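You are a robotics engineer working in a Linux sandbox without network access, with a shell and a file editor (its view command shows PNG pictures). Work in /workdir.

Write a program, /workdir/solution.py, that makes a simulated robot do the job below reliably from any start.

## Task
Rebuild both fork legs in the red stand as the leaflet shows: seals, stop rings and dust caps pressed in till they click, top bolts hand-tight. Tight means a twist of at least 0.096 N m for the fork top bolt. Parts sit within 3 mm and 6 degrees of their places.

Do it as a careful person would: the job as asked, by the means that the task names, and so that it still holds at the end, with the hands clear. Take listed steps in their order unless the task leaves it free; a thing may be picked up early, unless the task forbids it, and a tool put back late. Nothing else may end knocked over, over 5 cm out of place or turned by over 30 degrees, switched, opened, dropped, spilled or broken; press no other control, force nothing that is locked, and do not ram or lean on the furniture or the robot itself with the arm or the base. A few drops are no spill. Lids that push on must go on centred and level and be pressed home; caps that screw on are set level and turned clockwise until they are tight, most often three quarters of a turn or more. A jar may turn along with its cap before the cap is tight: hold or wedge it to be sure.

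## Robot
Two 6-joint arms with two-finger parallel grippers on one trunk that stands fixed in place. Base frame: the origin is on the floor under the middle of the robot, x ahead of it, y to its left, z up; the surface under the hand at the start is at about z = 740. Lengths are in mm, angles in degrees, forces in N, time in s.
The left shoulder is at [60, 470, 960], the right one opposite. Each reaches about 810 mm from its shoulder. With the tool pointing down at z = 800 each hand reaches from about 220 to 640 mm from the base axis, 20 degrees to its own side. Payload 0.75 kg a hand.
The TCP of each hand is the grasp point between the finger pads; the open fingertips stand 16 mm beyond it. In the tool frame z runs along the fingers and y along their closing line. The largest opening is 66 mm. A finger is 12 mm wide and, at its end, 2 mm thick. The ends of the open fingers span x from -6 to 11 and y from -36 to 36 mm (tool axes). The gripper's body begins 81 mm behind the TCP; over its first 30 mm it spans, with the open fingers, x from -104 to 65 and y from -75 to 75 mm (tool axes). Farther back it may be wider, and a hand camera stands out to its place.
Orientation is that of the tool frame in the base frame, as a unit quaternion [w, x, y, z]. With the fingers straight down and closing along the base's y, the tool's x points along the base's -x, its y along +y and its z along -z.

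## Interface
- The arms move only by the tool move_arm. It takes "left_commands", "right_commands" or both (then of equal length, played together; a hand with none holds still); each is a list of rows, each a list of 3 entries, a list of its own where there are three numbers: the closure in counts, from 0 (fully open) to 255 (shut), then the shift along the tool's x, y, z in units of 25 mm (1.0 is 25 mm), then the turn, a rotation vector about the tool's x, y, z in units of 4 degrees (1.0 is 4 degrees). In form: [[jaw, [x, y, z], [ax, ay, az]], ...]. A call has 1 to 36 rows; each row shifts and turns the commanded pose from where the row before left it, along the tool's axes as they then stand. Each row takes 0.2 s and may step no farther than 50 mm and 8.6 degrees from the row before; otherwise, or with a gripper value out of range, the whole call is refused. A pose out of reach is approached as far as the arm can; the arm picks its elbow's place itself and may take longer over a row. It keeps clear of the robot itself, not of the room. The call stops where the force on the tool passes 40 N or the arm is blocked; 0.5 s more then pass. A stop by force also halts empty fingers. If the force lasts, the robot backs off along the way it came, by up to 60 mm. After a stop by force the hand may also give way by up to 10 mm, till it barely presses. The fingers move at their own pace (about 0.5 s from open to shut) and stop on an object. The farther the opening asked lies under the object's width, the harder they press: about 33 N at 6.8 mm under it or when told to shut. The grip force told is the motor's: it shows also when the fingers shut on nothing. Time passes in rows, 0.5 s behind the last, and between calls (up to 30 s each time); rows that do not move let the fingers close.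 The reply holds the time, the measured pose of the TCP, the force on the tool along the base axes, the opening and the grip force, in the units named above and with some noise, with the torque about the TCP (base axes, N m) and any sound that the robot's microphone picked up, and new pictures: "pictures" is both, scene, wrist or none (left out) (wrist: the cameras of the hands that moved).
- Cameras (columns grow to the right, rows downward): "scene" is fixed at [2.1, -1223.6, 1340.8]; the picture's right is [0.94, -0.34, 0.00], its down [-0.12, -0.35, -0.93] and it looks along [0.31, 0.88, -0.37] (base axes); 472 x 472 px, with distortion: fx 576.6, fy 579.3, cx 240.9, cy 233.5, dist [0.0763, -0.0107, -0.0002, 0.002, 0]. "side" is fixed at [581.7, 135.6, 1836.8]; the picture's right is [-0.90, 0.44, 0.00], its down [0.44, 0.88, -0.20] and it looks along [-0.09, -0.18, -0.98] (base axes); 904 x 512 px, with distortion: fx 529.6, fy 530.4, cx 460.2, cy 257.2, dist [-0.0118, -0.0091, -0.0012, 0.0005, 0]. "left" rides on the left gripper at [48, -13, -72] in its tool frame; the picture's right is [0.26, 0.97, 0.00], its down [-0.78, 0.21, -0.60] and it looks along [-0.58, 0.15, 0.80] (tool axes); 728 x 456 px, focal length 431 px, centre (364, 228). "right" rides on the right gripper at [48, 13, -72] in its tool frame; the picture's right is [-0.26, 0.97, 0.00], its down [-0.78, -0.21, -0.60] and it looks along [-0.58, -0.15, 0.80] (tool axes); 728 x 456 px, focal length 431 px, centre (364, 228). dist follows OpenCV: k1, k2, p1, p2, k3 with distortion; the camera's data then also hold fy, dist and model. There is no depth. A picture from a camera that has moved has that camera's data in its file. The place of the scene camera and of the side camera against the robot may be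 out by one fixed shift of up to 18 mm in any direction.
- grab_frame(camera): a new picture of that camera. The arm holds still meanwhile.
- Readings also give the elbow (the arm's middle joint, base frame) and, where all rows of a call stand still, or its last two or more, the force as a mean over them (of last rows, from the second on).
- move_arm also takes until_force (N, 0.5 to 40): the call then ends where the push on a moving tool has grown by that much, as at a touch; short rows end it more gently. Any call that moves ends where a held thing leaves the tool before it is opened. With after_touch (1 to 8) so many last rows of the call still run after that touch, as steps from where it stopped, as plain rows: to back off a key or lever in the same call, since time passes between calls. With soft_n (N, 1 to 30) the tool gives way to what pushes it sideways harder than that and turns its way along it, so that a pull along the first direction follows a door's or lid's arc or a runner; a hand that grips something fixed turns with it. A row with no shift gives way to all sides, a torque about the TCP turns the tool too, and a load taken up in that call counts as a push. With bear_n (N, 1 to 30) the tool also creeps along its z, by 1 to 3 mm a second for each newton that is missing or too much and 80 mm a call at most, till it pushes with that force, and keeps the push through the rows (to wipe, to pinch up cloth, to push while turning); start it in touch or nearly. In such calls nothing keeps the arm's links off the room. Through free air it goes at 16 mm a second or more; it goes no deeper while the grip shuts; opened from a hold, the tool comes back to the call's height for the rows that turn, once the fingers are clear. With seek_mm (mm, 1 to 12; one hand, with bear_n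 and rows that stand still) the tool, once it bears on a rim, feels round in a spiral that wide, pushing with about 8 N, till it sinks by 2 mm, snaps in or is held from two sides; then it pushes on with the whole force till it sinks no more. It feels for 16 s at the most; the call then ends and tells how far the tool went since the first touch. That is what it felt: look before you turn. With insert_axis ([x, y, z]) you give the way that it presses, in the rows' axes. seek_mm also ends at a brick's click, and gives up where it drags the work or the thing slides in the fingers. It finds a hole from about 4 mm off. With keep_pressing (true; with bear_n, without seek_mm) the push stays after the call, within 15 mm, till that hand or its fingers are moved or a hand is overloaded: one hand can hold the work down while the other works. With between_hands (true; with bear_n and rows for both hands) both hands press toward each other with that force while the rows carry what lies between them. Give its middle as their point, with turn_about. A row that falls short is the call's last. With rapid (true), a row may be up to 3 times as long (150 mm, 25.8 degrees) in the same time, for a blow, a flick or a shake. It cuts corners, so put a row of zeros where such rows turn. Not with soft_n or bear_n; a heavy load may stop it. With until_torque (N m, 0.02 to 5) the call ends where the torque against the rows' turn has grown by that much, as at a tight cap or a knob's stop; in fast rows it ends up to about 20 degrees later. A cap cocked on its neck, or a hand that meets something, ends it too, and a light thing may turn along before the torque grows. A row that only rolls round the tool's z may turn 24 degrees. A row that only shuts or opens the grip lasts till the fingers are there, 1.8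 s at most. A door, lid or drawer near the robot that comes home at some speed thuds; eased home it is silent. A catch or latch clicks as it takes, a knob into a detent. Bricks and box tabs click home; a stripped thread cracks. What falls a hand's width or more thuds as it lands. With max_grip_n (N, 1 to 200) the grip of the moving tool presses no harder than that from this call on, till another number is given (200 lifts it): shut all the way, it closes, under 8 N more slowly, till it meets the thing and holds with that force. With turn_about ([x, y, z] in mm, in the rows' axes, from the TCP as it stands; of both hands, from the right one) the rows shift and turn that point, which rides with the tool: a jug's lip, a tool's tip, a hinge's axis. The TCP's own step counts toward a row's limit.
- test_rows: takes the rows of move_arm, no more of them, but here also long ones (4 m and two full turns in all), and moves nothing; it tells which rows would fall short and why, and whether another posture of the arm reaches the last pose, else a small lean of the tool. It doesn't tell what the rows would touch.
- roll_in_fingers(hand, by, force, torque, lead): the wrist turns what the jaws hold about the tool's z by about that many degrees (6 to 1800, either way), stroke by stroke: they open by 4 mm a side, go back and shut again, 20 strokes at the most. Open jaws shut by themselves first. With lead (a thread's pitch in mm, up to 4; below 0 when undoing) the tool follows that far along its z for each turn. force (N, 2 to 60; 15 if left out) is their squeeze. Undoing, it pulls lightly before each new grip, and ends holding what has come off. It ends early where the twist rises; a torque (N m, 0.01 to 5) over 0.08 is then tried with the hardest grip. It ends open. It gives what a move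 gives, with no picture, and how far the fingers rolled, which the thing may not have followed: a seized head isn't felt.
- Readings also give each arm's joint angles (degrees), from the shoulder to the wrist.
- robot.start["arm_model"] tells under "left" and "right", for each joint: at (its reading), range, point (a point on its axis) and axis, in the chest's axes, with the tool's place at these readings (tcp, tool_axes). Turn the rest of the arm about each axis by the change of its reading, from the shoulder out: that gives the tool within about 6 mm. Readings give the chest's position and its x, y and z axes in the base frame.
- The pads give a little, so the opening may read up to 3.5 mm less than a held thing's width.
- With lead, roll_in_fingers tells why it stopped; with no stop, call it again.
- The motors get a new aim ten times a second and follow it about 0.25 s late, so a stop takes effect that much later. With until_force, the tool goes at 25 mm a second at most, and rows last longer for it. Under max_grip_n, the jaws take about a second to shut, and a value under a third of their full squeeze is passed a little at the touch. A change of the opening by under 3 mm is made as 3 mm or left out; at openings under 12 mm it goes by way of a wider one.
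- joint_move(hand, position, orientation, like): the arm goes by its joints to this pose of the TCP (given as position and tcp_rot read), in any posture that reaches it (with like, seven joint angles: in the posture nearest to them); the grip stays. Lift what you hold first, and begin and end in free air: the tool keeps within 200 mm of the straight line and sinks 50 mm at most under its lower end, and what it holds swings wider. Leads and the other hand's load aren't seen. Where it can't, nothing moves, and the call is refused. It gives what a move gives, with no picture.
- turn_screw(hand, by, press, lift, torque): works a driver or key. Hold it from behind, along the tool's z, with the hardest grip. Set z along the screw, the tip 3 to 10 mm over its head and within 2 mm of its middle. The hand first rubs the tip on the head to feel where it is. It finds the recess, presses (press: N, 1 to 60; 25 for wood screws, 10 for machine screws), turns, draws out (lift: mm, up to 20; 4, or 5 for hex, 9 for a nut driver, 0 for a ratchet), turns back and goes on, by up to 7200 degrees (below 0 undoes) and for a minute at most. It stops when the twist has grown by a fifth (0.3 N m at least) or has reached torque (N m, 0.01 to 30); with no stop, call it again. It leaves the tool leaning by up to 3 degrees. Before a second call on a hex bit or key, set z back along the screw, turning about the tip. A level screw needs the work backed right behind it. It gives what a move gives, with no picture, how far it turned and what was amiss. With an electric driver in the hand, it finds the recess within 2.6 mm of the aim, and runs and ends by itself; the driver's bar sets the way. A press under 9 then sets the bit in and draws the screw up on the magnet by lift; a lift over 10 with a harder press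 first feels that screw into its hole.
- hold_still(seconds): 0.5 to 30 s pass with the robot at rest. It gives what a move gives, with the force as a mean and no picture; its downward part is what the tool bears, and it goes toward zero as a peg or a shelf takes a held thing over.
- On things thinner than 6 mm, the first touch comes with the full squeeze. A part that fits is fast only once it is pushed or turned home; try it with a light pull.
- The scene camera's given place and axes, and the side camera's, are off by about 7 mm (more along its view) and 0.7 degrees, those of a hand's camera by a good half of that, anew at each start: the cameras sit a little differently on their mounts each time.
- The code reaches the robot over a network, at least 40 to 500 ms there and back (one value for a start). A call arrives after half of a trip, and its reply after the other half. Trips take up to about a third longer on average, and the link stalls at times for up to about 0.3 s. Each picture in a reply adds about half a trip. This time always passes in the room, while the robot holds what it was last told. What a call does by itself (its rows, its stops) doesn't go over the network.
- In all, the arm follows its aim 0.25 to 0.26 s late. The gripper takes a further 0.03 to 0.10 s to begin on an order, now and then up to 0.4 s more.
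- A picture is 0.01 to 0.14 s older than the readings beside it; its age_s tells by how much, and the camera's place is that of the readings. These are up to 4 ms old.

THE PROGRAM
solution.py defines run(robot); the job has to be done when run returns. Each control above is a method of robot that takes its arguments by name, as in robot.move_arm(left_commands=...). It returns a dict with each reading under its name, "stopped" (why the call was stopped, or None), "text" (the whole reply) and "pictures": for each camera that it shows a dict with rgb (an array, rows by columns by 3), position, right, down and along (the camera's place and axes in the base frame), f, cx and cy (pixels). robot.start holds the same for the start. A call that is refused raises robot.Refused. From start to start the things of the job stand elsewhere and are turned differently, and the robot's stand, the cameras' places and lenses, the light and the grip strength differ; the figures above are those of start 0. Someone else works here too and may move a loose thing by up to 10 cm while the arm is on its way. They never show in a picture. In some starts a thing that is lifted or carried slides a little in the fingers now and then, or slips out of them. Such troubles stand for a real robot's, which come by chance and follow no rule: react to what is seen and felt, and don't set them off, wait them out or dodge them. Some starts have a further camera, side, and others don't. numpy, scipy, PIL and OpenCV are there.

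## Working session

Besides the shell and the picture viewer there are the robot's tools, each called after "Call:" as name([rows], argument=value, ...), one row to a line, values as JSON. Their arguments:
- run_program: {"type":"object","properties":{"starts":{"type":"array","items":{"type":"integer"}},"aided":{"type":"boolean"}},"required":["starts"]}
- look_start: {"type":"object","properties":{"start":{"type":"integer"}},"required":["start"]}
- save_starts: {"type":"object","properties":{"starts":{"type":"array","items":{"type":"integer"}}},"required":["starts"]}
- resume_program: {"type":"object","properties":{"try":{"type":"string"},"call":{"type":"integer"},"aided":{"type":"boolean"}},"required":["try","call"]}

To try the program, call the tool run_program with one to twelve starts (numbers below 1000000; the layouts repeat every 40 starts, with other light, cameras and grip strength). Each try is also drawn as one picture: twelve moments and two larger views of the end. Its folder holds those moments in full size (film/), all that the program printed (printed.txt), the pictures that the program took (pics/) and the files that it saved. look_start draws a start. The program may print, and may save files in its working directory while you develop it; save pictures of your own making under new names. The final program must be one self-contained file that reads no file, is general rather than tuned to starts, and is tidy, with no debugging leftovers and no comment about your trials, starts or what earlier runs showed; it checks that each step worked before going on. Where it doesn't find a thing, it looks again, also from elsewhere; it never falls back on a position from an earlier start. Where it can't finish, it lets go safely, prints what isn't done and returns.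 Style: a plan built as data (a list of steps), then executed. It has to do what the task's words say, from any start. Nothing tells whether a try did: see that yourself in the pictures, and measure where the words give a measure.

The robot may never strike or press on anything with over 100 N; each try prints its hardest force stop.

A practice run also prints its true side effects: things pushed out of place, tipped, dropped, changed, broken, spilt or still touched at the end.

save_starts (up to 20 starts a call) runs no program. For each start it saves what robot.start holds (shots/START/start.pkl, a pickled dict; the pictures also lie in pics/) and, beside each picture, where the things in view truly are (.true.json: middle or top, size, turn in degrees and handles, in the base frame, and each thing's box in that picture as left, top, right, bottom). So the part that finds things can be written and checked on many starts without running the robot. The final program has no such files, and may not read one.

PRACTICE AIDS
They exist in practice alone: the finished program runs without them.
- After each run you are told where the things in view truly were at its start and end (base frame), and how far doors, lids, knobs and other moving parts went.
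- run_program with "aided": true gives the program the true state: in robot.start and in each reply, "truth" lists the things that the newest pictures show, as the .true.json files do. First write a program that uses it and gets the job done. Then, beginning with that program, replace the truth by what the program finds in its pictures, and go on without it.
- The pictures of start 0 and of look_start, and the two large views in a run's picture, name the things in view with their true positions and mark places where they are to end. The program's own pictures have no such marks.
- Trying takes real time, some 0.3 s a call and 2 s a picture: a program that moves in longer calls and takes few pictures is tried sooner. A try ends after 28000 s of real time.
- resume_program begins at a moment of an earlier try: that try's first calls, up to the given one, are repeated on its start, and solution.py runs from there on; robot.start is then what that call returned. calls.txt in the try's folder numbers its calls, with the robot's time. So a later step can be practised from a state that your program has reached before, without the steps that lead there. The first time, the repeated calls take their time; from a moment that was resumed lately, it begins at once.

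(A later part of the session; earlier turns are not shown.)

```bash
cd /workdir; cat src/55_looking.py src/60_parts.py src/65_grasps.py
```

```text
# ---------------------------------------------------------------------------------------------------- looking

PARKED = np.array([0.0, -25, 95, 0, 75, 0])
KIT_GUESS = np.array([60.0, -20, 0])
AIMING_PIXEL = np.array([0.0, -0.24, 1])
VIEW_AXES = leaning(*np.array(list(itertools.product(range(0, 360, 12), range(4, 100, 8), range(0, 360, 45)))).T)
# Near views that teach an arm its errors where it will work: (x, y, z) on its own side, distance, dip.
NEAR_VIEWS = (((465, 60, 950), 140, 45), ((330, 135, 760), 170, 50), ((465, 60, 950), 230, 60),
              ((540, 110, 760), 200, 45), ((465, 60, 950), 170, 20))


def past_the_legs(eyes, points):
    """For each eye and point, whether the line between them clears both legs."""
    way = eyes[:, None] - points
    clear = np.ones(way.shape[:2], bool)
    for leg in LEG.values():
        reach = np.clip((RIM - points[:, 2]) / np.maximum(way[..., 2], 1), 0, 1)
        t = np.clip(((leg - points)[:, :2] * way[..., :2]).sum(-1) / ((way[..., :2] ** 2).sum(-1) + 1), 0, reach)
        clear &= norm((points + t[..., None] * way - leg)[..., :2]) > 42
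    return clear


def open_floor(points):
    """Whether a part could lie at each point: on the table, neither in the stand nor under the leaflet."""
    x, y = points[..., 0], points[..., 1]
    return (x > 244) & ((np.abs(x - 455) > 60) | (np.abs(y) > 80)) & ((x < 632) | (y > -50) | (y < -700))


def floor_cells(low, high):
    """Places on the table where a part could lie, on a grid."""
    cells = np.stack(np.meshgrid(np.arange(low[0], high[0] + 1, 20), np.arange(low[1], high[1] + 1, 20), [755]), -1)
    cells = cells.reshape(-1, 3).astype(float)
    return cells[open_floor(cells) & ((np.abs(cells[:, 0] - 465) > 55) | (np.abs(cells[:, 1]) > 100))]


class Crew:
    """Both arms with their cameras."""

    def __init__(self, robot):
        self.robot, self.room = robot, Room()
        self.arms = {hand: Arm(robot, hand, self.room) for hand in HANDS}
        self.calibrations, self.outlook = {}, {}
        for hand, other in zip(HANDS, HANDS[::-1]):
            self.arms[hand].other = self.arms[other]
            self.calibrations[hand] = Calibration(self.arms[hand], KIT_GUESS)
        self.room.put_robot(-KIT_GUESS)
        for hand, arm in self.arms.items():
            self.outlook[hand] = cv2.erode(View(arm, robot.start["pictures"][hand]).open_mask(), np.ones((61, 61)),
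                                           borderValue=0)

    def look(self, *arms):
        reply = arms[0].send(pictures="wrist", **{arm.hand + "_commands": [[arm.jaw, [0] * 3, [0] * 3]] for arm in arms})
        return [View(arm, reply["pictures"][arm.hand]) for arm in arms]

    def unanchor(self, arm):
        """Forgets the corrections that held only for the place where the arm has worked last."""
        self.calibrations[arm.hand].adopt(self.calibrations[arm.hand].x)

    def park(self, arm):
        self.unanchor(arm)
        if np.abs(arm.q - PARKED).max() > 8:
            arm.travel(PARKED)

    def covers(self, arm, cameras, points):
        """For each camera pose and point, whether a part there would be seen whole and near enough."""
        seen = carry(inverse(cameras), points)
        pixels = [364, 228] + 431 * seen[..., :2] / np.maximum(seen[..., 2:], 1)
        steep = unit(cameras[:, None, :3, 3] - points)[..., 2] > 0.6
        return ((sample(self.outlook[arm.hand], pixels) > 0.5) & steep & (norm(seen) < 460)
                & past_the_legs(cameras[:, :3, 3], points))

    def vantage(self, arm, target, distance, dip, judge=None, room=20.0):
        """Joint angles from which the arm's camera looks down on a target. judge(q, cameras) adds costs."""
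        axes = VIEW_AXES @ arm.mount[:3, :3]
        sight = axes @ unit(AIMING_PIXEL)
        cameras = frame(target - distance * sight, axes)
        q = arm.joints_for(cameras @ inverse(arm.mount))
        cost = (0.3 * posture_cost(q) + ((np.degrees(np.arcsin(-sight[:, 2])) - dip) / 10) ** 2
                + np.abs(q - arm.q).sum(1) / 400)
        ways = np.argsort(cost)[:min(400, np.isfinite(cost).sum())]
        if judge and len(ways):
            ways = ways[np.argsort(cost[ways] + judge(q[ways], cameras[ways]))]
        for some in np.array_split(ways, 8):
            free = some[arm.clearance(q[some]) > room] if len(some) else ()
            if len(free):
                return q[free[0]]
        return None

    def view_from(self, arm, q):
        arm.jaw = 0
        arm.travel(q)
        return self.look(arm)[0]

    def sameness(self, arm, q):
        """A cost for postures like those from which the arm has seen the kit already."""
        known = [view.q for view in self.calibrations[arm.hand].views] or [PARKED]
        return -np.minimum(np.abs(q[:, None] - np.array(known))[..., 3:].sum(-1).min(1) / 50, 2.5)

    def sweep(self, arm, cells, distance=320.0):
        """Gives one view after another till all the cells have been seen."""
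        while len(cells) > 2:
            crowd = (norm(cells[:, None] - cells) < 110).sum(1)
            target = cells[crowd.argmax()]
            q = self.vantage(arm, target, distance, 72, lambda q, cameras: self.sameness(arm, q)
                             - 9 * self.covers(arm, cameras, cells).sum(1) / crowd.max(), room=35)
            if q is not None:
                view = self.view_from(arm, q)
                yield view
                cells = cells[~self.covers(arm, view.camera[None], cells)[0]]
            cells = cells[norm(cells - target) > 45]

    def find_kit(self, arm):
        """Looks from high up till the kit is found, and tells the other arm, too, where it stands."""
        calibration, other = self.calibrations[arm.hand], self.calibrations[arm.other.hand]
        for x, y, dip in ((450, 60, 65), (400, 150, 60), (500, 0, 55), (400, -50, 55), (520, 180, 65)):
            q = self.vantage(arm, np.array([x, y * SIDE[arm.hand], 760]), 440, dip, room=55)
            if q is not None and calibration.add(self.view_from(arm, q), 40 if other.views else 160):
                if not other.views:
                    other.adopt(np.r_[np.zeros(6), calibration.x[6:9], np.zeros(6)])
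                self.room.put_robot(calibration.x[6:9])
                return
        raise Trouble("the %s hand's camera does not find the tray" % arm.hand)

    def survey(self, arm):
        """Looks over the arm's half of the table and learns the arm's errors on the way. Gives the views."""
        calibration, side, views = self.calibrations[arm.hand], SIDE[arm.hand], []
        self.park(arm.other)
        self.find_kit(arm)
        for view in self.sweep(arm, floor_cells((260, -40), (660, 500)) * [1, side, 1]):
            views.append(view)
            calibration.add(view, 15)
        for target, distance, dip in NEAR_VIEWS:
            q = self.vantage(arm, np.multiply(target, [1, side, 1]), distance, dip, lambda q, _: self.sameness(arm, q), 30)
            if q is not None:
                calibration.add(self.view_from(arm, q), 5)
        if len(calibration.views) < 5 or calibration.refine() < 0.5:
            raise Trouble("the %s hand's views of the tray do not agree" % arm.hand)
        for view in views:
            view.camera = calibration.camera(calibration.x, view)
        return views
# ---------------------------------------------------------------------------------------------------- finding parts

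DARK, PALE, GOLD, BLUE = range(4)
TRAY_COLOUR, WOOD_COLOUR = np.array([0.865, 1.0, 0.985]), np.array([0.99, 0.9, 0.74])
# A part's main paint and, for parts of two paints, the other one with the height under which it shows.
COATS = {"washer": (GOLD,), "seal": (DARK,), "ring": (PALE,), "driver": (BLUE,), "tube": (PALE, GOLD, -111),
         "cap": (DARK,), "damper": (PALE,), "spring": (DARK,), "spacer": (PALE,), "bolt": (GOLD, PALE, -1.2)}
OUTLINES = dict(SHAPES, ring=Shape((16.2, -1.4, 0), (18.6, -1.4, 0), (18.6, 0.6, 0), (16.2, 0.6, 0)))
LYING_SLOPE = {"tube": 0, "damper": 2.7, "spring": 0, "spacer": 0, "bolt": -13, "driver": 3.9}
MAP_CELL = 1.5


def ramp(value, zero, one):
    return np.clip((value - zero) / (one - zero), 0, 1)


def paints_of(view):
    """How dark, pale, golden and blue each pixel is. Tray and table give the light's colour and strength."""
    if view.paints is None:
        cells = floor_cells((260, -500), (610, 500))
        cells[:, 2] = floor_at(cells[:, :2])
        cells = cells[view.shows(cells, STAND + LEGS, 3)]
        rgb = cv2.GaussianBlur(view.rgb.astype(np.float32), (0, 0), 0.6)
        light = np.full(3, 140.0)
        if len(cells) > 8:
            light = np.median(sample(rgb, view.project(cells)) / np.where(cells[:, 2:] == TRAY, TRAY_COLOUR, WOOD_COLOUR), 0)
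        r, g, b = cv2.split(rgb / light.astype(np.float32))
        value, warmth, green = (r + g + b) / 3, (r - b) / (r + b + 0.1), (g - r) / (g + r + 0.1)
        grey = ramp(np.abs(warmth + 0.01), 0.13, 0.08)
        view.paints = np.dstack([ramp(value, 0.62, 0.5) * ramp(np.abs(warmth + 0.03), 0.16, 0.1),
                                 ramp(value, 0.5, 0.62) * grey * np.maximum(ramp(green, 0.055, 0.03), ramp(value, 1.3, 1.5)),
                                 np.maximum(ramp(warmth, 0.22, 0.3), ramp(g - b, 0.27, 0.37)) * ramp(green, -0.3, -0.22),
                                 ramp(warmth, -0.18, -0.28)])
    return view.paints


def likeness(views, kind, pose, others=()):
    """How well a part at this pose and the patches of its paints cover each other (0 to 1)."""
    shape, (paint, *lower) = OUTLINES[kind], COATS[kind]
    count = np.arange(900)
    around = np.sqrt(count * 0.7548777 % 1)[:, None] * (shape.radius + 4) * about(2, count * 137.50776)[:, :, 0]
    local = around + Z * (shape.bottom - 3 + (shape.length + 6) * (count * 0.5698403 % 1))[:, None]
    points, both, either = carry(pose, local), 0.0, 1e-6
    for view in views:
        clear = view.shows(points, others, 1.5)
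        if clear.mean() > 0.08:
            eye = carry(inverse(pose), view.camera[:3, 3])
            heights = shape.hit(eye, local[clear] + 400 * unit(local[clear] - eye))
            seen, inside = sample(paints_of(view), view.project(points[clear])), np.isfinite(heights)
            right = np.where(heights < lower[1], seen[:, lower[0]], seen[:, paint]) if lower else seen[:, paint]
            weight = 1 / norm(eye)
            both += weight * right[inside].sum()
            either += weight * (inside.sum() + seen[~inside, paint].sum())
    return both / either


def attitudes(kind):
    """The poses in which a part can rest on a level floor at the origin."""
    shape, poses = SHAPES[kind], []
    if shape.length < 70:
        poses.append(frame(-Z * shape.bottom))
        if not HANDLING[kind].either_end:
            poses.append(frame(Z * shape.top, about(0, 180)))
    if kind in LYING_SLOPE:
        step = np.clip(700 / shape.length, 4, 22.5)
        yaws = np.arange(0, 180 if HANDLING[kind].either_end else 360, step)
        poses += list(frame(Z * 0.9 * shape.radius, about(2, yaws) @ about(1, 90 - LYING_SLOPE[kind])))
    return poses


def footprint(kind, pose):
    """A pattern that answers to a part's main paint as seen from above, with none of that paint round it."""
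    shape, (_, *lower) = OUTLINES[kind], COATS[kind]
    reach = np.abs(pose[:2, 2]) * shape.length / 2 + shape.radius + 6
    grid = np.stack(np.meshgrid(*[MAP_CELL * np.arange(-int(r / MAP_CELL), int(r / MAP_CELL) + 1) for r in reach], [-50],
                                indexing="ij"), -1)[:, :, 0]
    heights = shape.hit(carry(inverse(pose), Z * 1e4), carry(inverse(pose), grid.reshape(-1, 3))).reshape(grid.shape[:2])
    inside = (heights >= (lower[1] if lower else -np.inf)).astype(np.float32)
    around = cv2.dilate(inside, cv2.getStructuringElement(cv2.MORPH_ELLIPSE, (7, 7))) - inside
    return inside / (inside.sum() + 1e-6) - 0.8 * around / (around.sum() + 1e-6)


def rough_places(views, kind, low, high):
    """Poses at which the pictures, laid onto the floor, show a patch like the part."""
    poses, total, count = attitudes(kind), 0.0, 0.05
    for view in views:
        points, values, seen = floor_picture(view, paints_of(view)[..., COATS[kind][0]], low, high, MAP_CELL,
                                             min(pose[2, 3] for pose in poses) + 2 * (kind == "bolt"))
        way = view.camera[:3, 3] - points
        weight = seen * ramp(unit(way)[..., 2], 0.3, 0.8) * (300 / np.maximum(norm(way), 200)) ** 2
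        total, count = total + weight * values, count + weight
    scores = np.array([cv2.filter2D((total / count).astype(np.float32), -1, footprint(kind, pose)) for pose in poses])
    best = scores.max(0) * open_floor(points)
    peaks = np.argwhere((best == cv2.dilate(best, np.ones((15, 15)))) & (best > 0.2))
    for i, j in peaks[np.argsort(-best[tuple(peaks.T)])][:10]:
        window = np.s_[max(i - 6, 0):i + 7, max(j - 6, 0):j + 7]
        spots = points[window].reshape(-1, 3)[scores[(slice(None),) + window].reshape(len(poses), -1).argmax(1)]
        yield [shifted(pose, np.r_[spot[:2], floor_at(spot[:2])]) for pose, spot in zip(poses, spots)]


def over_the_edge(kind, pose):
    """The pose itself and, near the tray's front or back edge, the poses of a part that hangs over it."""
    poses = [pose]
    for edge, side in ((TRAY_LOW[0], -1), (TRAY_HIGH[0], 1)):
        if abs(pose[0, 3] - edge) < SHAPES[kind].radius + 8 and SHAPES[kind].length < 70:
            middle = np.r_[pose[:2, 3], pose[2, 3] - floor_at(pose[:2, 3]) + TABLE + 5]
            poses += [frame(middle, about(1, side * tilt) @ pose[:3, :3]) for tilt in (16, 30)]
    return poses


def best_views(views, pose, others, count=3):
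    """The nearest few views that show a place."""
    points = pose[:3, 3] + circle(14, 3, 8)
    worth = np.array([view.shows(points, others).mean() / norm(view.camera[:3, 3] - pose[:3, 3]) for view in views])
    return [views[k] for k in np.argsort(-worth)[:count] if worth[k] > 1 / 900]


def refit(views, kind, pose, others, shift=3.0, tilt=4.0, reaches=(12, 4, 2)):
    """Fits a resting part to the views. Gives the part and how sure it is (0 to 1)."""
    shape = SHAPES[kind]
    spin = 25 if kind == "bolt" else 0.01
    lean = np.full(2, tilt * min(1.0, 40 / shape.length))
    spread = np.r_[np.maximum(shift * norm(pose[:2, :3].T), 0.6 + tilt / 4), lean, spin]
    pose, share, count = fit_body(views, shape, pose, spread, pivot=pose, others=others, reaches=reaches)
    return Part(kind, pose), (0.65 * likeness(views, kind, pose, others) + 0.35 * share) * (count > 15)


def taken(place, known):
    """Whether a known part lies at a place, as seen from above."""
    for part in known:
        along = np.clip((place - part.place) @ part.pose[:3, 2], part.shape.bottom, part.shape.top)
        if norm((carry(part.pose, Z * along) - place)[:2]) < part.shape.radius + 2:
            return True
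    return False


def bodies_near(place, parts):
    return STAND + LEGS + [(part.shape, part.pose) for part in parts if norm(part.place - place) < 100 + part.shape.top]


def spot(views, kind, low, high, known):
    """The parts of a kind that the views may show between two corners, but for the known ones, each with its sureness."""
    found = []
    for poses in rough_places(views, kind, low, high):
        if taken(poses[0][:3, 3], known):
            continue
        others = bodies_near(poses[0][:3, 3], known)
        near = best_views(views, poses[0], others)
        poses = [variant for pose in poses for variant in over_the_edge(kind, pose)]
        alike = np.array([likeness(near, kind, pose, others) + 0.03 * (pose[2, 2] > 0.5) for pose in poses])
        fits = [refit(near, kind, poses[k], others) for k in np.argsort(-alike)[:4] if alike[k] > max(0.3, alike.max() - 0.15)]
        found += sorted(fits, key=lambda fit: -fit[1] - 0.06 * (fit[0].pose[2, 2] > 0.5))[:1]
    return found
# ---------------------------------------------------------------------------------------------------- choosing grasps

@dataclass(frozen=True)
class Handling:
    """How a kind of part is held. Heights are those of the lowest fingertip corner along the part's own axis."""
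    width: float
    heights: tuple
    ahead: float
    tilt: float
    gap: float = 0.0
    force: float = 200.0
    either_end: bool = False


HANDLING = {
    "washer": Handling(36, (-2.5, -0.8), 1, 40, force=15, either_end=True),
    "seal": Handling(37, (0,), 2, 45, gap=32),
    "ring": Handling(36, (-2.5, -0.6), 1, 40, force=12, either_end=True),
    "driver": Handling(35.4, (-14,), 6, 55),
    "tube": Handling(26, (-8, -25, 15, 45), 6, 62),
    "cap": Handling(45, (-3,), 3, 52, gap=41.5),
    "damper": Handling(20.6, (39.5,), 3.5, 60),
    "spring": Handling(18, (8, -10, 40), 5.5, 60, either_end=True),
    "spacer": Handling(20, (0, 5), 2, 52, either_end=True),
    "bolt": Handling(22.4, (3,), 1, 55),
}
TILTS, ALL_TILTS = np.arange(34, 91, 4), np.arange(34, 147, 8)
THIN = ("washer", "ring")
UPSIDE_DOWN = frame(np.zeros(3), about(0, 180))
LOWEST_CORNER = {0: np.array([8.49, 0, 15.84]), 180: np.array([-1.27, 0, 15.84])}
FINGERS = len(finger_balls(0))
HOVER, ENTRY = 35.0, 80.0


def grasp(tilt, roll, height, ahead):
    """The tool's pose in a part's frame, with its lowest fingertip corner at that height, a little past the axis."""
    axes = leaning(0, tilt, roll)
    return frame(np.array([ahead, 0, height]) - axes @ LOWEST_CORNER[roll], axes)


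def turned_about(pose, angles):
    """A pose turned about its own z by each of the angles."""
    return pose @ frame(np.zeros(3), about(2, np.asarray(angles, float)))


def drawn_back(pose, distance):
    """A tool pose drawn back along its fingers and a little upward."""
    return shifted(pose, distance * unit(0.4 * Z - pose[..., :3, 2]))


def posture_cost(q):
    """Postures near a joint's end, with the elbow stretched or the wrist straight, are less exact."""
    room = joint_room(q)
    return np.where(room < 0, np.inf, 0.25 * np.maximum(12 - room, 0) + (np.maximum(75 - q[..., 2], 0) / 18) ** 2
                    + (np.maximum(32 - q[..., 4], 0) / 10) ** 2)


def crowding_cost(clear, fingers, body):
    """Grows as the fingers and the rest of the arm come near to things, and is infinite under the given least room."""
    near, rest = clear[:, :FINGERS].min(1) - fingers, clear[:, FINGERS:].min(1) - body
    return np.where((near < 0) | (rest < 0), np.inf, np.maximum(3 - near, 0) ** 2 / 3 + np.maximum(10 - rest, 0) ** 2 / 30)


def pose_costs(arm, stages, gap, skip=(), fingers=1.0, body=3.0, given=0.0):
    """The cost of each of many ways, each given as a few tool poses that the arm has to pass."""
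    joints = [arm.joints_for(poses) for poses in stages]
    cost = given + posture_cost(joints[0])
    for q in joints[1:]:
        cost = np.where((joint_room(q) < -2) | (np.abs(q - joints[0]).max(-1) > 60), np.inf, cost)
    crowding = np.zeros(cost.shape)
    for q in joints:
        open_ways = np.isfinite(cost + crowding)
        if open_ways.any():
            centres, radii = arm.balls(q[open_ways], gap, loaded=False)
            clear = arm.room.distance(centres, skip) - radii
            crowding[open_ways] = np.maximum(crowding[open_ways], crowding_cost(clear, fingers, body))
    return cost + crowding


def grasps_of(kind, tilts=TILTS):
    """The ways to hold a kind of part, and how much each differs from the best way."""
    handling = HANDLING[kind]
    ways = list(itertools.product(tilts, (0, 180), handling.heights))
    camera_below = -1.0 if kind == "bolt" else 2.5
    return (np.array([grasp(tilt, roll, height, handling.ahead) for tilt, roll, height in ways]),
            np.array([((tilt - handling.tilt) / 14) ** 2 + camera_below * (roll == 0) + handling.heights.index(height)
                      for tilt, roll, height in ways]))


def release_gap(kind):
    return min(FULL_GAP, HANDLING[kind].width + 11)


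def set_down_costs(arm, kind, grasps, pose):
    """What it costs, with each grasp, to hold a part at a pose, turned about its own axis as is best."""
    poses = turned_about(pose, np.arange(0, 360, 6))[None] @ grasps[:, None]
    skip = [(hand, kind) for hand in HANDS if kind in THIN]
    return pose_costs(arm, [poses, shifted(poses, Z * 25)], release_gap(kind), skip).min(1)


@dataclass
class Pick:
    cost: float
    grasp: np.ndarray
    gap: float


def plan_pick(arm, part, grasps, costs):
    """The best way for an arm to take a part, given what each grasp costs later on."""
    handling, best = HANDLING[part.kind], Pick(np.inf, None, 0.0)
    usable = np.isfinite(costs)
    angles = np.arange(0, 360, 7.5)
    turns = turned_about(np.eye(4), angles)
    turn_cost = np.abs(angles % 60 - 30) / -12 + 2.5 if part.kind == "bolt" else np.zeros(len(angles))
    if handling.either_end:
        turns, turn_cost = np.vstack([turns, UPSIDE_DOWN @ turns]), np.tile(turn_cost, 2)
    held = turns[None] @ grasps[usable, None]
    poses = part.pose @ held
    given = costs[usable, None] + turn_cost + np.where(poses[..., 2, 2] > -0.2, np.inf, 0)
    if abs(part.pose[2, 2]) < 0.5:
        given = given + (np.degrees(np.arcsin(np.abs(poses[..., 2, 1]))) / 20) ** 2
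    skip = [part] + [(hand, part.kind) for hand in HANDS if part.kind in THIN]
    for extra, spare in ((0.0, 16), (2.0, 9)):
        if usable.any() and best.cost > given.min() + extra + 1:
            gap = min(FULL_GAP, handling.width + spare)
            stages = [poses, drawn_back(poses, HOVER / 2), drawn_back(poses, ENTRY), shifted(poses, Z * 45)]
            cost = pose_costs(arm, stages, gap, skip, -1.0 if part.kind in THIN else 1.0, given=given + extra)
            if cost.min() < best.cost:
                best = Pick(cost.min(), held[np.unravel_index(cost.argmin(), cost.shape)], gap)
    return best
```

```bash
cd /workdir; cat src/70_fetching.py; cat src/80_plan.py
```

```text
# ---------------------------------------------------------------------------------------------------- fetching parts

STOCK = dict({kind: 2 for kind in HANDLING}, driver=1)
SURE, SEEN = 0.6, 0.45
SURE_OF = {"ring": 0.45, "damper": 0.52, "spring": 0.55, "spacer": 0.68}
TABLE_LOW, TABLE_HIGH = np.array([230.0, -620]), np.array([760.0, 620])
PINCH = frame([2.0, 0, 8])
IN_HAND_SPREAD = np.array([2.0, 0.5, 2.0, 1.0, 6.0, 1.0])


def squeeze_of(arm):
    """How the fingers make a held rubber ring oval, as a stretch of its own frame."""
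    if not HANDLING[arm.held.kind].gap:
        return np.eye(3)
    across = unit(arm.held.pose[1, :3] * [1, 1, 0])
    along, share = np.cross(Z, across), max(0.0, 1 - arm.gap / (2 * arm.held.shape.radius))
    return np.eye(3) - 0.5 * share * np.outer(across, across) + 0.1 * share * np.outer(along, along)


def feels_held(arm):
    """Whether opening and grip force fit the part that the hand is thought to hold."""
    return 0.6 * HANDLING[arm.held.kind].width < arm.gap < 2 * arm.held.shape.radius + 3 and arm.grip_force > 0.45


class Porter(Crew):
    """Knows where the loose parts lie, and takes them up and puts them down."""

    def __init__(self, robot):
        super().__init__(robot)
        self.fitted, self.driver_home = set(), None

    def missing(self, kind):
        held = [arm.held for arm in self.arms.values() if arm.held]
        return (STOCK[kind] - sum(part.kind == kind for part in self.room.parts + held)
                - sum((hand, kind) in self.fitted for hand in HANDS))

    def census(self, views, kinds, low=TABLE_LOW, high=TABLE_HIGH):
        """Notes the missing parts of these kinds that the views show."""
        fits = [fit for kind in kinds if self.missing(kind) > 0 for fit in spot(views, kind, low, high, self.room.parts)]
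        for part, sureness in sorted(fits, key=lambda fit: -fit[1]):
            if sureness > SURE_OF.get(part.kind, SURE) and self.missing(part.kind) > 0 and not taken(part.place, self.room.parts):
                self.room.parts.append(part)

    def take_stock(self):
        """Finds the kit and all its parts."""
        self.room.parts = []
        views = [view for arm in self.arms.values() for view in self.survey(arm)]
        usual = [("driver", frame(DRIVER_HOME))] + [(kind, holder_pose(kind, hand)) for kind in HOLDERS for hand in HANDS]
        for kind, pose in usual:
            others = bodies_near(pose[:3, 3], self.room.parts)
            part, sureness = refit(best_views(views, pose, others), kind, pose, others, 1.0, 0.5)
            if sureness > SEEN:
                self.room.parts.append(Part(kind, pose) if norm(part.place - pose[:3, 3]) < 2.5 else part)
        self.census(views, STOCK)
        for kind in STOCK:
            self.search(kind)

    def search(self, kind, around=None):
        """Looks for the missing parts of a kind, first round a place and then all over the table."""
        cells = floor_cells(TABLE_LOW + 30, TABLE_HIGH - 30)
        apart = norm((cells - (DRIVER_HOME if around is None else around))[:, :2])
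        for radius, distance in ((125, 270), (300, 320), (900, 360))[2 * (around is None):]:
            for arm in sorted(self.arms.values(), key=lambda arm: norm(cells[apart.argmin()] - arm.base)):
                own = cells[(apart < radius) & (cells[:, 1] * SIDE[arm.hand] > -70)]
                if self.missing(kind) <= 0 or len(own) < 10:
                    continue
                self.park(arm.other)
                self.unanchor(arm)
                views, margin = [], 25 + SHAPES[kind].top
                for view in self.sweep(arm, own, distance):
                    views.append(view)
                    self.census(views, [kind], own[:, :2].min(0) - margin, own[:, :2].max(0) + margin)
                    if self.missing(kind) <= 0:
                        break

    def sight(self, arm, part):
        """Looks at a part from near by and corrects its pose. A part that is not there any more counts as lost."""
        view, = self.look(arm)
        others = bodies_near(part.place, [other for other in self.room.parts if other is not part])
        level = abs(part.pose[2, 2]) > 0.996 or (abs(part.pose[2, 2]) < 0.02 and part.kind in HOLDERS)
        found, sureness = refit([view], part.kind, part.pose, others, 2.0, 0.7 if level else 4.0, (26, 9, 4, 2))
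        if sureness < SEEN:
            self.room.parts.remove(part)
            arm.lost = part
            raise Trouble("the %s is not where it was" % part.kind)
        part.pose = found.pose

    def take(self, arm, part, grasps, costs):
        """Picks a part up in the best way. Tells whether there is a way at all."""
        self.park(arm.other)
        self.unanchor(arm)
        for _ in range(3):
            pick, expected = plan_pick(arm, part, grasps, costs), part.pose
            if np.isinf(pick.cost):
                return False
            arm.jaw = jaw_for(pick.gap)
            arm.travel(arm.joints_for(drawn_back(part.pose @ pick.grasp, ENTRY)))
            self.sight(arm, part)
            knuckle = carry(pick.grasp, -Z * 22)
            if norm(carry(part.pose, knuckle) - carry(expected, knuckle)) < 4:
                break
        arm.glide(drawn_back(part.pose @ pick.grasp, HOVER), 12)
        self.sight(arm, part)
        goal = part.pose @ pick.grasp
        tips = carry(goal, finger_balls(pick.gap)[:, :3])
        grazing = self.room.distance(tips, [part] + [(hand, part.kind) for hand in HANDS]).min() < 1.0
        goal = shifted(goal, Z * 2 * grazing)
        arm.glide(shifted(drawn_back(goal, 1), Z), 7)
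        arm.settle(goal, PINCH[:3, 3], 0.8, 0.6, 1.2)
        if grazing:
            arm.dip(PINCH[:3, 3], 4)
        self.grip(arm, part)
        arm.glide(shifted(arm.pose, Z * 45), 8)
        self.find_in_hand(arm, self.look(arm))
        return True

    def grip(self, arm, part):
        """Shuts the fingers on a part, which draws its axis into their middle plane."""
        handling, pose = HANDLING[part.kind], inverse(arm.pose) @ part.pose
        if handling.either_end and pose[2, 2] > 0:
            pose = pose @ UPSIDE_DOWN
        if part.kind == "driver" and self.driver_home is None:
            self.driver_home = part.pose if part.pose[2, 2] > 0.99 else frame(DRIVER_HOME)
        middle, axis = pose[:3, 3], pose[:3, 2]
        pinched = middle + axis * ((PINCH[:3, 3] - middle) @ axis)
        straight = frame(pinched * [1, 0, 1], turn_onto(axis, axis * [1, 0, 1]))
        self.room.parts.remove(part)
        arm.held = Part(part.kind, straight @ shifted(pose, -pinched))
        arm.set_gap(handling.gap, 3, max_grip_n=handling.force)
        if not feels_held(arm):
            arm.lose()

    def find_in_hand(self, arm, views, others=()):
        """Measures how the held part sits in the fingers, also when it has swung or slid in them. Tells whether it is seen."""
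        kind, tool = arm.held.kind, views[0].tool
        pivot, best = tool @ PINCH, (-1.0, None)
        guesses = [shifted(pivot @ frame(np.zeros(3), about(1, swing)) @ inverse(PINCH) @ arm.held.pose, -Z * slide)
                   for slide in (0, 5, 10) for swing in (0, 7, -7, 15, -15, 28, -28)]
        alike = np.array([likeness(views, kind, guess, others) for guess in guesses])
        for k in dict.fromkeys([0] + list(np.argsort(-alike)[:2])):
            pose, share, count = fit_body(views, arm.held.shape, guesses[k], IN_HAND_SPREAD, pivot, others, (25, 8, 4, 2),
                                          squeeze_of(arm))
            sureness = (0.6 * share + 0.4 * likeness(views, kind, pose, others)) * (count > 15) - 0.03 * (k > 0)
            best = max(best, (sureness, pose), key=lambda fit: fit[0])
            if sureness > 0.62:
                break
        if not feels_held(arm) and (best[0] < 0.62 or not HANDLING[kind].gap):
            arm.lose()
        if best[0] > 0.35:
            arm.held.pose = inverse(tool) @ best[1]
        return best[0] > 0.35

    def let_go(self, arm):
        """Opens the fingers and takes the hand away. Gives the part as it was at that moment."""
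        part, arm.held = Part(arm.held.kind, arm.pose @ arm.held.pose), None
        arm.set_gap(release_gap(part.kind), 2)
        self.room.parts.append(part)
        arm.clear_off()
        return part

    def rests(self, arm, kind):
        """Poses in which a part can be laid aside on an arm's half of the tray: in its holder, or where there is most room."""
        if kind in HOLDERS and not taken(holder_pose(kind, arm.hand)[:3, 3], self.room.parts):
            return [holder_pose(kind, arm.hand)]
        cells = floor_cells((320, 40), (540, 340)) * [1, SIDE[arm.hand], 1]
        around = np.array([circle(radius, 0, 20) for radius in range(0, 70, 5)])
        room = np.cumprod((self.room.distance(cells[:, None, None] + around) > 5.5).all(2), 1).sum(1)
        spots = [cells[np.argmax(room - norm(cells[:, :2] - [x, y * SIDE[arm.hand]]) / 40)] for x, y in ((420, 250), (340, 70))]
        return [shifted(pose, np.r_[spot[:2], TRAY]) for spot in spots for pose in attitudes(kind) if pose[2, 2] > -0.5]

    def set_down(self, arm, rests):
        """Puts the held part down at the handiest of some poses and looks whether it stays there."""
        kind, angles = arm.held.kind, np.arange(-180, 180, 6)
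        self.park(arm.other)
        self.unanchor(arm)
        poses = np.array([turned_about(rest, angles) for rest in rests])
        tools = poses @ inverse(arm.held.pose)
        cost = pose_costs(arm, [tools, shifted(tools, Z * 45)], release_gap(kind), [(hand, kind) for hand in HANDS if kind in THIN],
                          -4.0, given=np.abs(angles) * (kind == "driver") + 3 * (poses[..., 2, 2] < 0.5))
        if np.isinf(cost.min()):
            raise Trouble("the %s hand finds no way to put the %s down" % (arm.hand, kind))
        pose = poses[np.unravel_index(cost.argmin(), cost.shape)]
        arm.travel(arm.joints_for(shifted(pose, Z * 45) @ inverse(arm.held.pose)))
        self.find_in_hand(arm, self.look(arm))
        goal = pose @ inverse(arm.held.pose)
        arm.glide(shifted(goal, Z * 5))
        arm.settle(shifted(goal, Z * 4), arm.held.place, 1.0, 1.2, 1.5, 5)
        arm.dip(arm.held.place, 1 + carry(arm.pose, arm.held.place)[2] - pose[2, 3])
        part = self.let_go(arm)
        part.pose = pose
        self.sight(arm, part)

    def put_aside(self, arm):
        """Puts the driver back where it stood, and any other part where it can be taken up anew."""
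        if arm.held.kind == "driver":
            self.set_down(arm, [self.driver_home])
            self.driver_home = None
        else:
            self.set_down(arm, self.rests(arm, arm.held.kind))

    def relay(self, arm, part, grasps, costs):
        """Moves a part, with either hand and in any grasp, to where the arm can take it in one of the grasps it needs."""
        rests = self.rests(arm, part.kind)
        handy = np.array([plan_pick(arm, Part(part.kind, rest), grasps, costs).cost for rest in rests])
        any_grasps = grasps_of(part.kind, ALL_TILTS)[0]
        for k in np.argsort(handy)[:np.isfinite(handy).sum()]:
            for porter in (arm, arm.other):
                if self.take(porter, part, any_grasps, set_down_costs(porter, part.kind, any_grasps, rests[k])):
                    self.set_down(porter, [rests[k]])
                    return self.room.parts[-1]
        raise Trouble("the hands find no way to take the %s" % part.kind)

    def fetch(self, arm, kind, spot):
        """Takes up a part so that the arm can then hold it upright at a spot."""
        for hand in self.arms.values():
            if hand.held and (hand is not arm or hand.held.kind != kind):
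                self.put_aside(hand)
        if arm.held:
            return
        grasps, costs = grasps_of(kind)
        costs = costs + set_down_costs(arm, kind, grasps, frame(spot))
        if not any(part.kind == kind for part in self.room.parts):
            self.search(kind)
        parts = [part for part in self.room.parts if part.kind == kind]
        if not parts:
            raise Trouble("no %s is to be seen" % kind)
        part = max(parts, key=lambda part: part.place[1] * SIDE[arm.hand] + 1000 * (part.place[2] > 900))
        if not self.take(arm, part, grasps, costs) and not self.take(arm, self.relay(arm, part, grasps, costs), grasps, costs):
            raise Trouble("the %s hand finds no way to take the %s" % (arm.hand, kind))
# ---------------------------------------------------------------------------------------------------- the plan

@dataclass(frozen=True)
class Step:
    leg: str
    kind: str
    actions: tuple
    words: str


LEAFLET = (
    ("washer", (Mechanic.put_in,), "washer into the mouth"),
    ("seal", (Mechanic.put_in, Mechanic.drive_home), "oil seal pressed till it clicks"),
    ("ring", (Mechanic.put_in, Mechanic.drive_home), "stop ring pressed till it clicks"),
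    ("tube", (Mechanic.put_in,), "tube in, gold end down"),
    ("cap", (Mechanic.put_in, Mechanic.press_cap), "dust cap over the tube and pressed home"),
    ("damper", (Mechanic.put_in,), "damper into the tube, head up"),
    ("spring", (Mechanic.put_in,), "spring into the tube"),
    ("spacer", (Mechanic.put_in,), "spacer onto the spring"),
    ("bolt", (Mechanic.put_in, Mechanic.screw_tight), "top bolt hand-tight"),
)
TRIES = 8


def make_plan(mechanic):
    """Both legs in the leaflet's order, first the one that lies farther from the arm that helps with it."""
    legs = sorted(HANDS, key=lambda hand: -norm((LEG[hand] - mechanic.arms[hand].other.base)[:2]))
    return [Step(leg, kind, actions, "%s leg, %s" % (leg, words)) for leg in legs for kind, actions, words in LEAFLET]


def recover(mechanic):
    """Brings both hands into free air after a trouble, and finds what has been lost."""
    for arm in mechanic.arms.values():
        arm.claims = []
        if arm.held and norm((carry(arm.pose, mechanic.tip(arm)) - LEG[arm.hand])[:2]) < 15:
            mechanic.lift_out(arm, 25)
        elif arm.held and arm.clearance(arm.q)[0] < TRAVEL_ROOM:
            arm.glide(shifted(arm.pose, Z * 30), 6, touching=True)
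        elif arm.clearance(arm.q)[0] < TRAVEL_ROOM:
            arm.set_gap(min(FULL_GAP, max(arm.gap + 10, 34)), 2)
            arm.clear_off()
    for arm in mechanic.arms.values():
        if arm.lost:
            mechanic.trace(arm)


def attempt(mechanic, words, actions, *arguments):
    """Carries some actions out, and tries again after a trouble. Tells whether they are done."""
    for count in range(TRIES):
        try:
            if count:
                recover(mechanic)
            for action in actions:
                action(mechanic, *arguments)
            return True
        except Trouble as trouble:
            print("%s: %s" % (words, trouble))
    return False


def empty_hands(mechanic):
    recover(mechanic)
    for arm in mechanic.arms.values():
        if arm.held:
            mechanic.put_aside(arm)


def park_arms(mechanic):
    for arm in mechanic.arms.values():
        mechanic.park(arm)


def run(robot):
    mechanic = Mechanic(robot)
    ready = attempt(mechanic, "finding the parts", (Mechanic.take_stock,))
    undone = []
    for step in make_plan(mechanic):
        if not ready or any(other.leg == step.leg for other in undone):
            undone.append(step)
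        elif not attempt(mechanic, step.words, step.actions, step.leg, step.kind):
            undone.append(step)
            attempt(mechanic, "letting go", (empty_hands,))
    attempt(mechanic, "taking the hands away", (park_arms,))
    for step in undone:
        print("not done:", step.words)
```

```bash
cd /workdir; cat src/75_fitting.py
```

```text
# ---------------------------------------------------------------------------------------------------- fitting parts

@dataclass(frozen=True)
class Seat:
    """Where a part goes: through which mouth, and how high its middle is then.

    It hovers over the mouth till it is centred to within so many mm. Its tip enters to a first depth, helped by pushes
    if need be, and is then led on to a last one. The fingers stay over the mouth by a margin.
    """
    mouth: str
    height: float
    within: float
    entry: float
    depth: float = 0.0
    margin: float = 1.0
    pushes: tuple = ()
    hover: float = 3.0


SEATS = {
    "washer": Seat("leg", 940.3, 0.8, 0, margin=0.3),
    "seal": Seat("leg", 948, 0.6, 5, margin=0),
    "ring": Seat("leg", 954, 0.8, 0, margin=0.3),
    "driver": Seat("leg", 983, 0.8, 5, pushes=(6, 11), hover=4.5),
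    "tube": Seat("leg", 936, 0.8, 20, 150, 7, (4, 8)),
    "cap": Seat("tube top", 965, 0.55, 6, 14),
    "damper": Seat("tube top", 856, 1.2, 12, 90, 1.5),
    "spring": Seat("tube top", 966, 0.8, 9, 60, 3, (2,)),
    "spacer": Seat("tube top", 1039, 0.6, 6, 12, 1.5, (2,)),
    "bolt": Seat("tube top", 1072, 0.6, 5.5, pushes=(2, 4)),
}
OUT_IN_THE_OPEN = ("driver", "tube", "cap", "bolt")
# Under which part's top the driver's face is led before it presses, as a depth under the leg's mouth.
DRIVING_DEPTH = {"seal": 9.0, "ring": 7.5}
FIRM_PUSH = (8, 13, 18, 22, 25, 28, 31, 33, 35, 36, 37)
CAP_TOP = 973.5


def mouth_of(hand, kind):
    return SHAPES[SEATS[kind].mouth], frame(LEG[hand])


def sticks_out(part, top):
    """Whether a part stands higher than in its seat and so far out of a mouth that it has to be taken up again."""
    if part.kind == "seal":
        return part.place[2] > top - 1
    raised = part.place[2] > SEATS[part.kind].height + 4 or part.kind == "driver"
    return raised and part.place[2] + part.shape.top > top - 1 or part.kind == "bolt" and angle_between(part.pose[:3, 2], Z) > 9


class Fitter(Porter):
    """Puts the parts into the legs. Each leg is built by the arm on its side while the other one looks on."""

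    def __init__(self, robot):
        super().__init__(robot)
        self.cap_height, self.clicks_before = {}, {}

    def tip(self, arm):
        return carry(arm.held.pose, Z * arm.held.shape.bottom)

    def over(self, arm, height, aside=np.zeros(3)):
        """The tool's pose with the held part upright and its tip so high over the mouth, or as low as the fingers allow."""
        seat, part = SEATS[arm.held.kind], arm.pose @ arm.held.pose
        mouth = SHAPES[seat.mouth]
        upright = frame(LEG[arm.hand] + aside + Z * (mouth.top + height - arm.held.shape.bottom),
                        turn_onto(part[:3, 2], Z) @ part[:3, :3])
        tool = upright @ inverse(arm.held.pose)
        fingers = carry(tool, finger_balls(arm.gap)[:, :3])
        above = fingers[norm((fingers - LEG[arm.hand])[:, :2]) < mouth.radius + 3, 2]
        return shifted(tool, Z * max(0.0, mouth.top + seat.margin - above.min(initial=np.inf)))

    def watch(self, arm, target):
        """Brings the other arm's camera to where it sees a target beside this arm. Gives the arms that can look."""
        watcher, (centres, radii) = arm.other, arm.balls(arm.q, loaded=False)

        def blocked(_, cameras):
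            line = target + np.linspace(0.3, 1, 8)[:, None, None] * (cameras[:, :3, 3] - target)
            room = self.room.distance(line, [(arm.hand, "leg"), (arm.hand, "tube")]).min(0)
            hand = (cdist(line.reshape(-1, 3), centres[0]) - radii).min(1).reshape(line.shape[:2]).min(0)
            return 0.4 * np.maximum(25 - room, 0) + 0.4 * np.maximum(25 - hand, 0)

        for distance in (145, 185, 240):
            q = self.vantage(watcher, target, distance, 22, blocked, 18)
            if q is not None:
                watcher.jaw = 0
                watcher.travel(q)
                return [arm, watcher]
        return [arm]

    def gauge(self, arms):
        """Measures the held part against the mouth. Tells whether it was seen well."""
        arm, views = arms[0], self.look(*arms)
        mouth = mouth_of(arm.hand, arm.held.kind)
        seen = [anchor(view, *mouth, [(arm.held.shape, arm.pose @ arm.held.pose)]) for view in views]
        if not (self.find_in_hand(arm, views, [mouth]) and any(seen)):
            return False
        tool = views[0].tool
        pose = fit_together(views, mouth, arm.held.shape, tool @ arm.held.pose, IN_HAND_SPREAD / 2, tool @ PINCH, squeeze_of(arm))
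        arm.held.pose = inverse(views[0].tool) @ pose
        return True

    def bring_over(self, arm):
        """Carries the held part over its mouth. Gives the arms that can look at it there."""
        kind, shape = arm.held.kind, arm.held.shape
        seat = SEATS[kind]
        top = SHAPES[seat.mouth].top
        poses = turned_about(frame(LEG[arm.hand] + Z * (top + 5 - shape.bottom)), np.arange(0, 360, 4)) @ inverse(arm.held.pose)
        sinking = min(5 + max(seat.entry, seat.depth), carry(poses[0], LOWEST_CORNER[180])[2] - top - seat.margin - 5)
        stages = [poses, shifted(poses, Z * 22), shifted(poses, -Z * max(sinking, 0))]
        cost = pose_costs(arm, stages, release_gap(kind), fingers=-1)
        if kind == "bolt":
            cost = cost + np.minimum(np.roll(cost, 9), 12)
        if np.isinf(cost.min()):
            self.put_aside(arm)
            raise Trouble("the %s sits in the hand so that it cannot be put in" % kind)
        joints = [arm.joints_for(poses[cost.argmin()]) for poses in stages]
        self.park(arm.other)
        arm.travel(joints[1])
        arm.claims = joints + [arm.joints_for(drawn_back(stages[2][cost.argmin()], 45))]
        arms = self.watch(arm, LEG[arm.hand] + Z * (top + 5))
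        arm.claims = []
        return arms

    def centre(self, arms, aside):
        """Measures and corrects till a dip of the shoulder alone would bring the held part into the middle of the mouth."""
        arm = arms[0]
        seat, lean = SEATS[arm.held.kind], np.clip(80 / arm.held.shape.length, 0.7, 2.0)

        def hovering():
            return arm.pose_at(arm.dipped(arm.joints_for(self.over(arm, 0, aside)), self.tip(arm), -seat.hover))

        for attempt in range(6):
            arm.settle(hovering(), self.tip(arm), 0.65 * seat.within, 1.0, lean, 6)
            if self.gauge(arms):
                goal = hovering()
                miss = self.beyond(arm, goal)
                if (norm(miss[:2]) < seat.within * (1 + attempt / 4) and abs(miss[2]) < 1.8
                        and norm(turn_vector(goal[:3, :3] @ arm.pose[:3, :3].T)) < 2 * lean):
                    return True
        return False

    def beyond(self, arm, goal):
        """From where the held part's tip would be at a pose of the tool to where it is."""
        return carry(arm.pose, self.tip(arm)) - carry(goal, self.tip(arm))

    def enter(self, arms):
        """Dips the centred part into the mouth. Tells whether it has gone in."""
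        arm, seat = arms[0], SEATS[arms[0].held.kind]
        goal = self.over(arm, -seat.entry)
        arm.dip(self.tip(arm), min(self.beyond(arm, goal)[2] + 0.5, seat.hover + 7))
        if seat.entry > 7:
            arm.glide(goal, 2.5, touching=True)
        elif self.beyond(arm, goal)[2] > 0.8:
            arm.dip(self.tip(arm), min(2 * self.beyond(arm, goal)[2], 4))
        for force in seat.pushes:
            if self.beyond(arm, goal)[2] > 2:
                arm.push(self.tip(arm), [force])
        if not seat.entry:
            return norm(self.beyond(arm, goal)[:2]) < 1.5
        self.gauge(arms)
        tip = carry(arm.pose, self.tip(arm)) - LEG[arm.hand] - Z * SHAPES[seat.mouth].top
        return norm(tip[:2]) < 3 and -tip[2] > 0.55 * seat.entry and angle_between((arm.pose @ arm.held.pose)[:3, 2], Z) < 7

    def lower(self, arm):
        """Leads the part that has entered farther down, as long as it follows."""
        depth = SEATS[arm.held.kind].depth
        for stage in np.linspace(0, depth, 1 + int(np.ceil(depth / 50)))[1:]:
            goal = self.over(arm, -stage)
            if arm.glide(goal, 2.0 if depth < 20 else 5.0, touching=True) or self.beyond(arm, goal)[2] > 10:
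                return

    def lead_in(self, arm):
        """Brings the held part to its mouth and leads it in as far as the fingers can follow."""
        kind, arms = arm.held.kind, self.bring_over(arm)
        seat = SEATS[kind]
        for attempt in range(5):
            if not self.gauge(arms):
                break
            if attempt == 0:
                arm.glide(self.over(arm, seat.hover + 5), 6)
                self.gauge(arms)
            if self.centre(arms, (attempt > 1) * 0.7 * about(2, 120 * attempt) @ X) and self.enter(arms):
                self.lower(arm)
                return
            self.lift_out(arm, seat.hover + 5)
        self.lift_out(arm, 25)
        self.put_aside(arm)
        raise Trouble("the %s does not go into its mouth" % kind)

    def lift_out(self, arm, height):
        """Raises the held part till its tip is so high over the mouth."""
        top = SHAPES[SEATS[arm.held.kind].mouth].top
        arm.glide(shifted(arm.pose, Z * max(top + height - carry(arm.pose, self.tip(arm))[2], 2)), 5, touching=True)

    def put_in(self, hand, kind):
        arm = self.arms[hand]
        self.clicks_before.setdefault((hand, kind), arm.clicks)
        if (hand, kind) in self.fitted:
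            return
        self.fetch(arm, kind, LEG[hand] + Z * (SHAPES[SEATS[kind].mouth].top + 5 - SHAPES[kind].bottom))
        self.lead_in(arm)
        if kind == "bolt":
            self.start_thread(arm)
        arm.lost = self.let_go(arm)
        self.trace(arm)
        if (hand, kind) not in self.fitted:
            raise Trouble("the %s has not gone into its place" % kind)

    # -- checking

    def trace(self, arm):
        """Finds out what has become of a part that has left the hand. If it left at its mouth and lies nowhere, it is inside."""
        part = arm.lost
        self.room.parts = [other for other in self.room.parts if other is not part]
        at_mouth = norm((part.place - LEG[arm.hand])[:2]) < 30 and part.place[2] > RIM - 30
        if not (at_mouth and self.inspect(arm, part)):
            missing = self.missing(part.kind)
            self.search(part.kind, part.place)
            if at_mouth and part.kind not in OUT_IN_THE_OPEN and self.missing(part.kind) == missing:
                self.fitted.add((arm.hand, part.kind))
        arm.lost = None

    def doubt(self, hand, kind, why):
        """Takes a part for lost at its seat, so that it is looked for again."""
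        self.fitted.discard((hand, kind))
        self.arms[hand].lost = Part(kind, frame(LEG[hand] + Z * max(SEATS[kind].height, SHAPES[SEATS[kind].mouth].top)))
        raise Trouble(why)

    def inspect(self, arm, part):
        """Looks for a part at its mouth. Tells whether it has been found, be it in its place or caught on the way."""
        hand, kind, leg = arm.hand, part.kind, LEG[arm.hand]
        mouth = mouth_of(hand, "cap" if kind == "tube" else kind)
        if kind == "tube":
            self.room.columns[hand, "tube"] = (leg, 13, TUBE_TOP)
        views = self.views_of(arm, leg + Z * mouth[0].top, 35 if kind in OUT_IN_THE_OPEN else 65)
        seen = [anchor(view, *mouth) for view in views]
        if kind == "tube" and any(seen):
            self.fitted.add((hand, kind))
            return True
        caught, sureness = self.find_on_mouth(views, part, mouth)
        if kind == "cap" and (sureness < SURE or caught.place[2] < TUBE_TOP - 6):
            return self.find_cap(arm, views)
        if kind == "tube":
            del self.room.columns[hand, "tube"]
        if sureness > SURE and sticks_out(caught, mouth[0].top):
            self.room.parts.append(caught)
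            return True
        if kind in ("damper", "spring"):
            placed = carry(part.pose, Z * part.shape.bottom)[2] < TUBE_TOP - 8
        else:
            pose = frame(leg + Z * SEATS[kind].height)
            found, sureness = refit(views[:1], kind, pose, [mouth], 1.0, 2.0)
            placed = kind not in ("driver", "tube") and sureness > 0.3 and norm(found.place - pose[:3, 3]) < 5
        if placed:
            self.fitted.add((hand, kind))
            if kind == "bolt":
                self.room.columns[hand, "tube"] = (leg, 13, TUBE_TOP + 19)
        return placed

    def views_of(self, arm, target, dip):
        """Fresh views of a target: from the arm's own best vantage, and from the other arm if that looks on."""
        arm.jaw = 0
        for distance in (135, 175, 230):
            q = self.vantage(arm, target, distance, dip, room=18)
            if q is not None:
                arm.travel(q)
                break
        return self.look(*[arm, arm.other][:1 + (np.abs(arm.other.q - PARKED).max() > 8)])

    @staticmethod
    def find_on_mouth(views, part, mouth):
        """The best fit of a part on a mouth, near where it left the hand, and its sureness."""
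        guesses = [frame(part.place - Z * sunk, about(2, way) @ about(1, tilt) @ about(2, -way) @ part.pose[:3, :3])
                   for sunk in (0, 4, 8) for tilt, way in [(0, 0)] + [(15, way) for way in range(0, 360, 60)]
                   if tilt == 0 or part.shape.length < 70]
        alike = np.array([likeness(views, part.kind, guess, [mouth]) for guess in guesses])
        fits = [refit(views, part.kind, guesses[k], [mouth], 2.5, 8.0, (20, 8, 4, 2)) for k in np.argsort(-alike)[:2]]
        return max(fits, key=lambda fit: fit[1])

    def find_cap(self, arm, views):
        """Looks how far the dust cap has slid down the tube. Tells whether it is on the tube at all."""
        leg = LEG[arm.hand]
        view = self.views_of(arm, leg + Z * (CAP_TOP + 12), 25)[0]
        bodies = [LEGS[HANDS.index(arm.hand)], (SHAPES["tube"], frame(leg + Z * SEATS["tube"].height))]
        anchor(view, *bodies[0], [(SHAPES["cap"], frame(leg + Z * SEATS["cap"].height)), bodies[1]])
        guesses = [frame(leg + Z * height) for height in np.arange(SEATS["cap"].height, TUBE_TOP, 4)]
        alike = [likeness(views + [view], "cap", guess, bodies) for guess in guesses]
        cap, sureness = refit(views + [view], "cap", guesses[np.argmax(alike)], bodies, 1.0, 3.0)
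        if sureness > SEEN:
            self.fitted.add((arm.hand, "cap"))
            self.cap_height[arm.hand] = cap.place[2]
            self.room.columns[arm.hand, "cap"] = (leg, 20, cap.place[2] + cap.shape.top)
        return sureness > SEEN

    # -- pressing

    def clicked(self, hand, kind):
        return self.arms[hand].clicks > self.clicks_before[hand, kind]

    def drive_home(self, hand, kind):
        """Presses the part in the leg's mouth home with the driver."""
        arm = self.arms[hand]
        if not self.clicked(hand, kind):
            self.fetch(arm, "driver", LEG[hand] + Z * (RIM + 35))
            self.lead_in(arm)
            arm.glide(self.over(arm, -DRIVING_DEPTH[kind]), 1.5, touching=True)
            if not self.clicked(hand, kind):
                arm.push(self.tip(arm), FIRM_PUSH)
            self.lift_out(arm, 28)
        elif not arm.held and self.driver_home is not None:
            self.fetch(arm, "driver", self.driver_home[:3, 3])
        if arm.held:
            self.put_aside(arm)
        if not self.clicked(hand, kind):
            self.doubt(hand, kind, "the %s does not click" % kind)

    def press_cap(self, hand, kind):
        """Presses the dust cap home with the fingertips on both sides of the tube."""
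        if self.clicked(hand, kind):
            return
        arm, ways = self.arms[hand], list(itertools.product(range(42, 70, 4), (0, 180)))
        grasps = np.array([grasp(tilt, roll, 0, 0) for tilt, roll in ways])
        lows = turned_about(frame(LEG[hand] + Z * (CAP_TOP + 8)), np.arange(0, 360, 6))[None] @ grasps[:, None]
        highs = shifted(lows, Z * max(0.0, self.cap_height[hand] - SEATS[kind].height))
        before = shifted(highs, -55 * unit(highs[..., :3, 2] * [1, 1, 0]) + Z * 8)
        cost = pose_costs(arm, [lows, highs, before], 46, [(hand, "cap")],
                          given=np.array([[((tilt - 55) / 10) ** 2 + 3 * (roll == 0)] for tilt, roll in ways]))
        if np.isinf(cost.min()):
            raise Trouble("the %s hand cannot reach the dust cap" % hand)
        best = np.unravel_index(cost.argmin(), cost.shape)
        corner = LOWEST_CORNER[ways[best[0]][1]]
        self.park(arm.other)
        arm.jaw = jaw_for(46)
        arm.travel(arm.joints_for(before[best]))
        for _ in range(2):
            anchor(self.look(arm)[0], SHAPES["capped leg"], frame(LEG[hand]))
            arm.glide(highs[best])
        arm.set_gap(29.5, 2)
        if self.cap_height[hand] > SEATS[kind].height + 3:
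            arm.glide(lows[best], 4, touching=True)
        arm.settle(shifted(lows[best], -Z * 4), corner, 0.7, 1.2, 1.5, 5)
        arm.dip(corner, 6)
        if not self.clicked(hand, kind):
            arm.push(corner, FIRM_PUSH[:7])
        arm.glide(shifted(arm.pose, Z * 10), 4, touching=True)
        arm.set_gap(46, 2)
        arm.glide(shifted(before[best], lows[best][:3, 3] - highs[best][:3, 3]), 10)
        if not self.clicked(hand, kind):
            self.doubt(hand, kind, "the dust cap does not click")
        self.room.columns[hand, "cap"] = (LEG[hand], 20, CAP_TOP)
```

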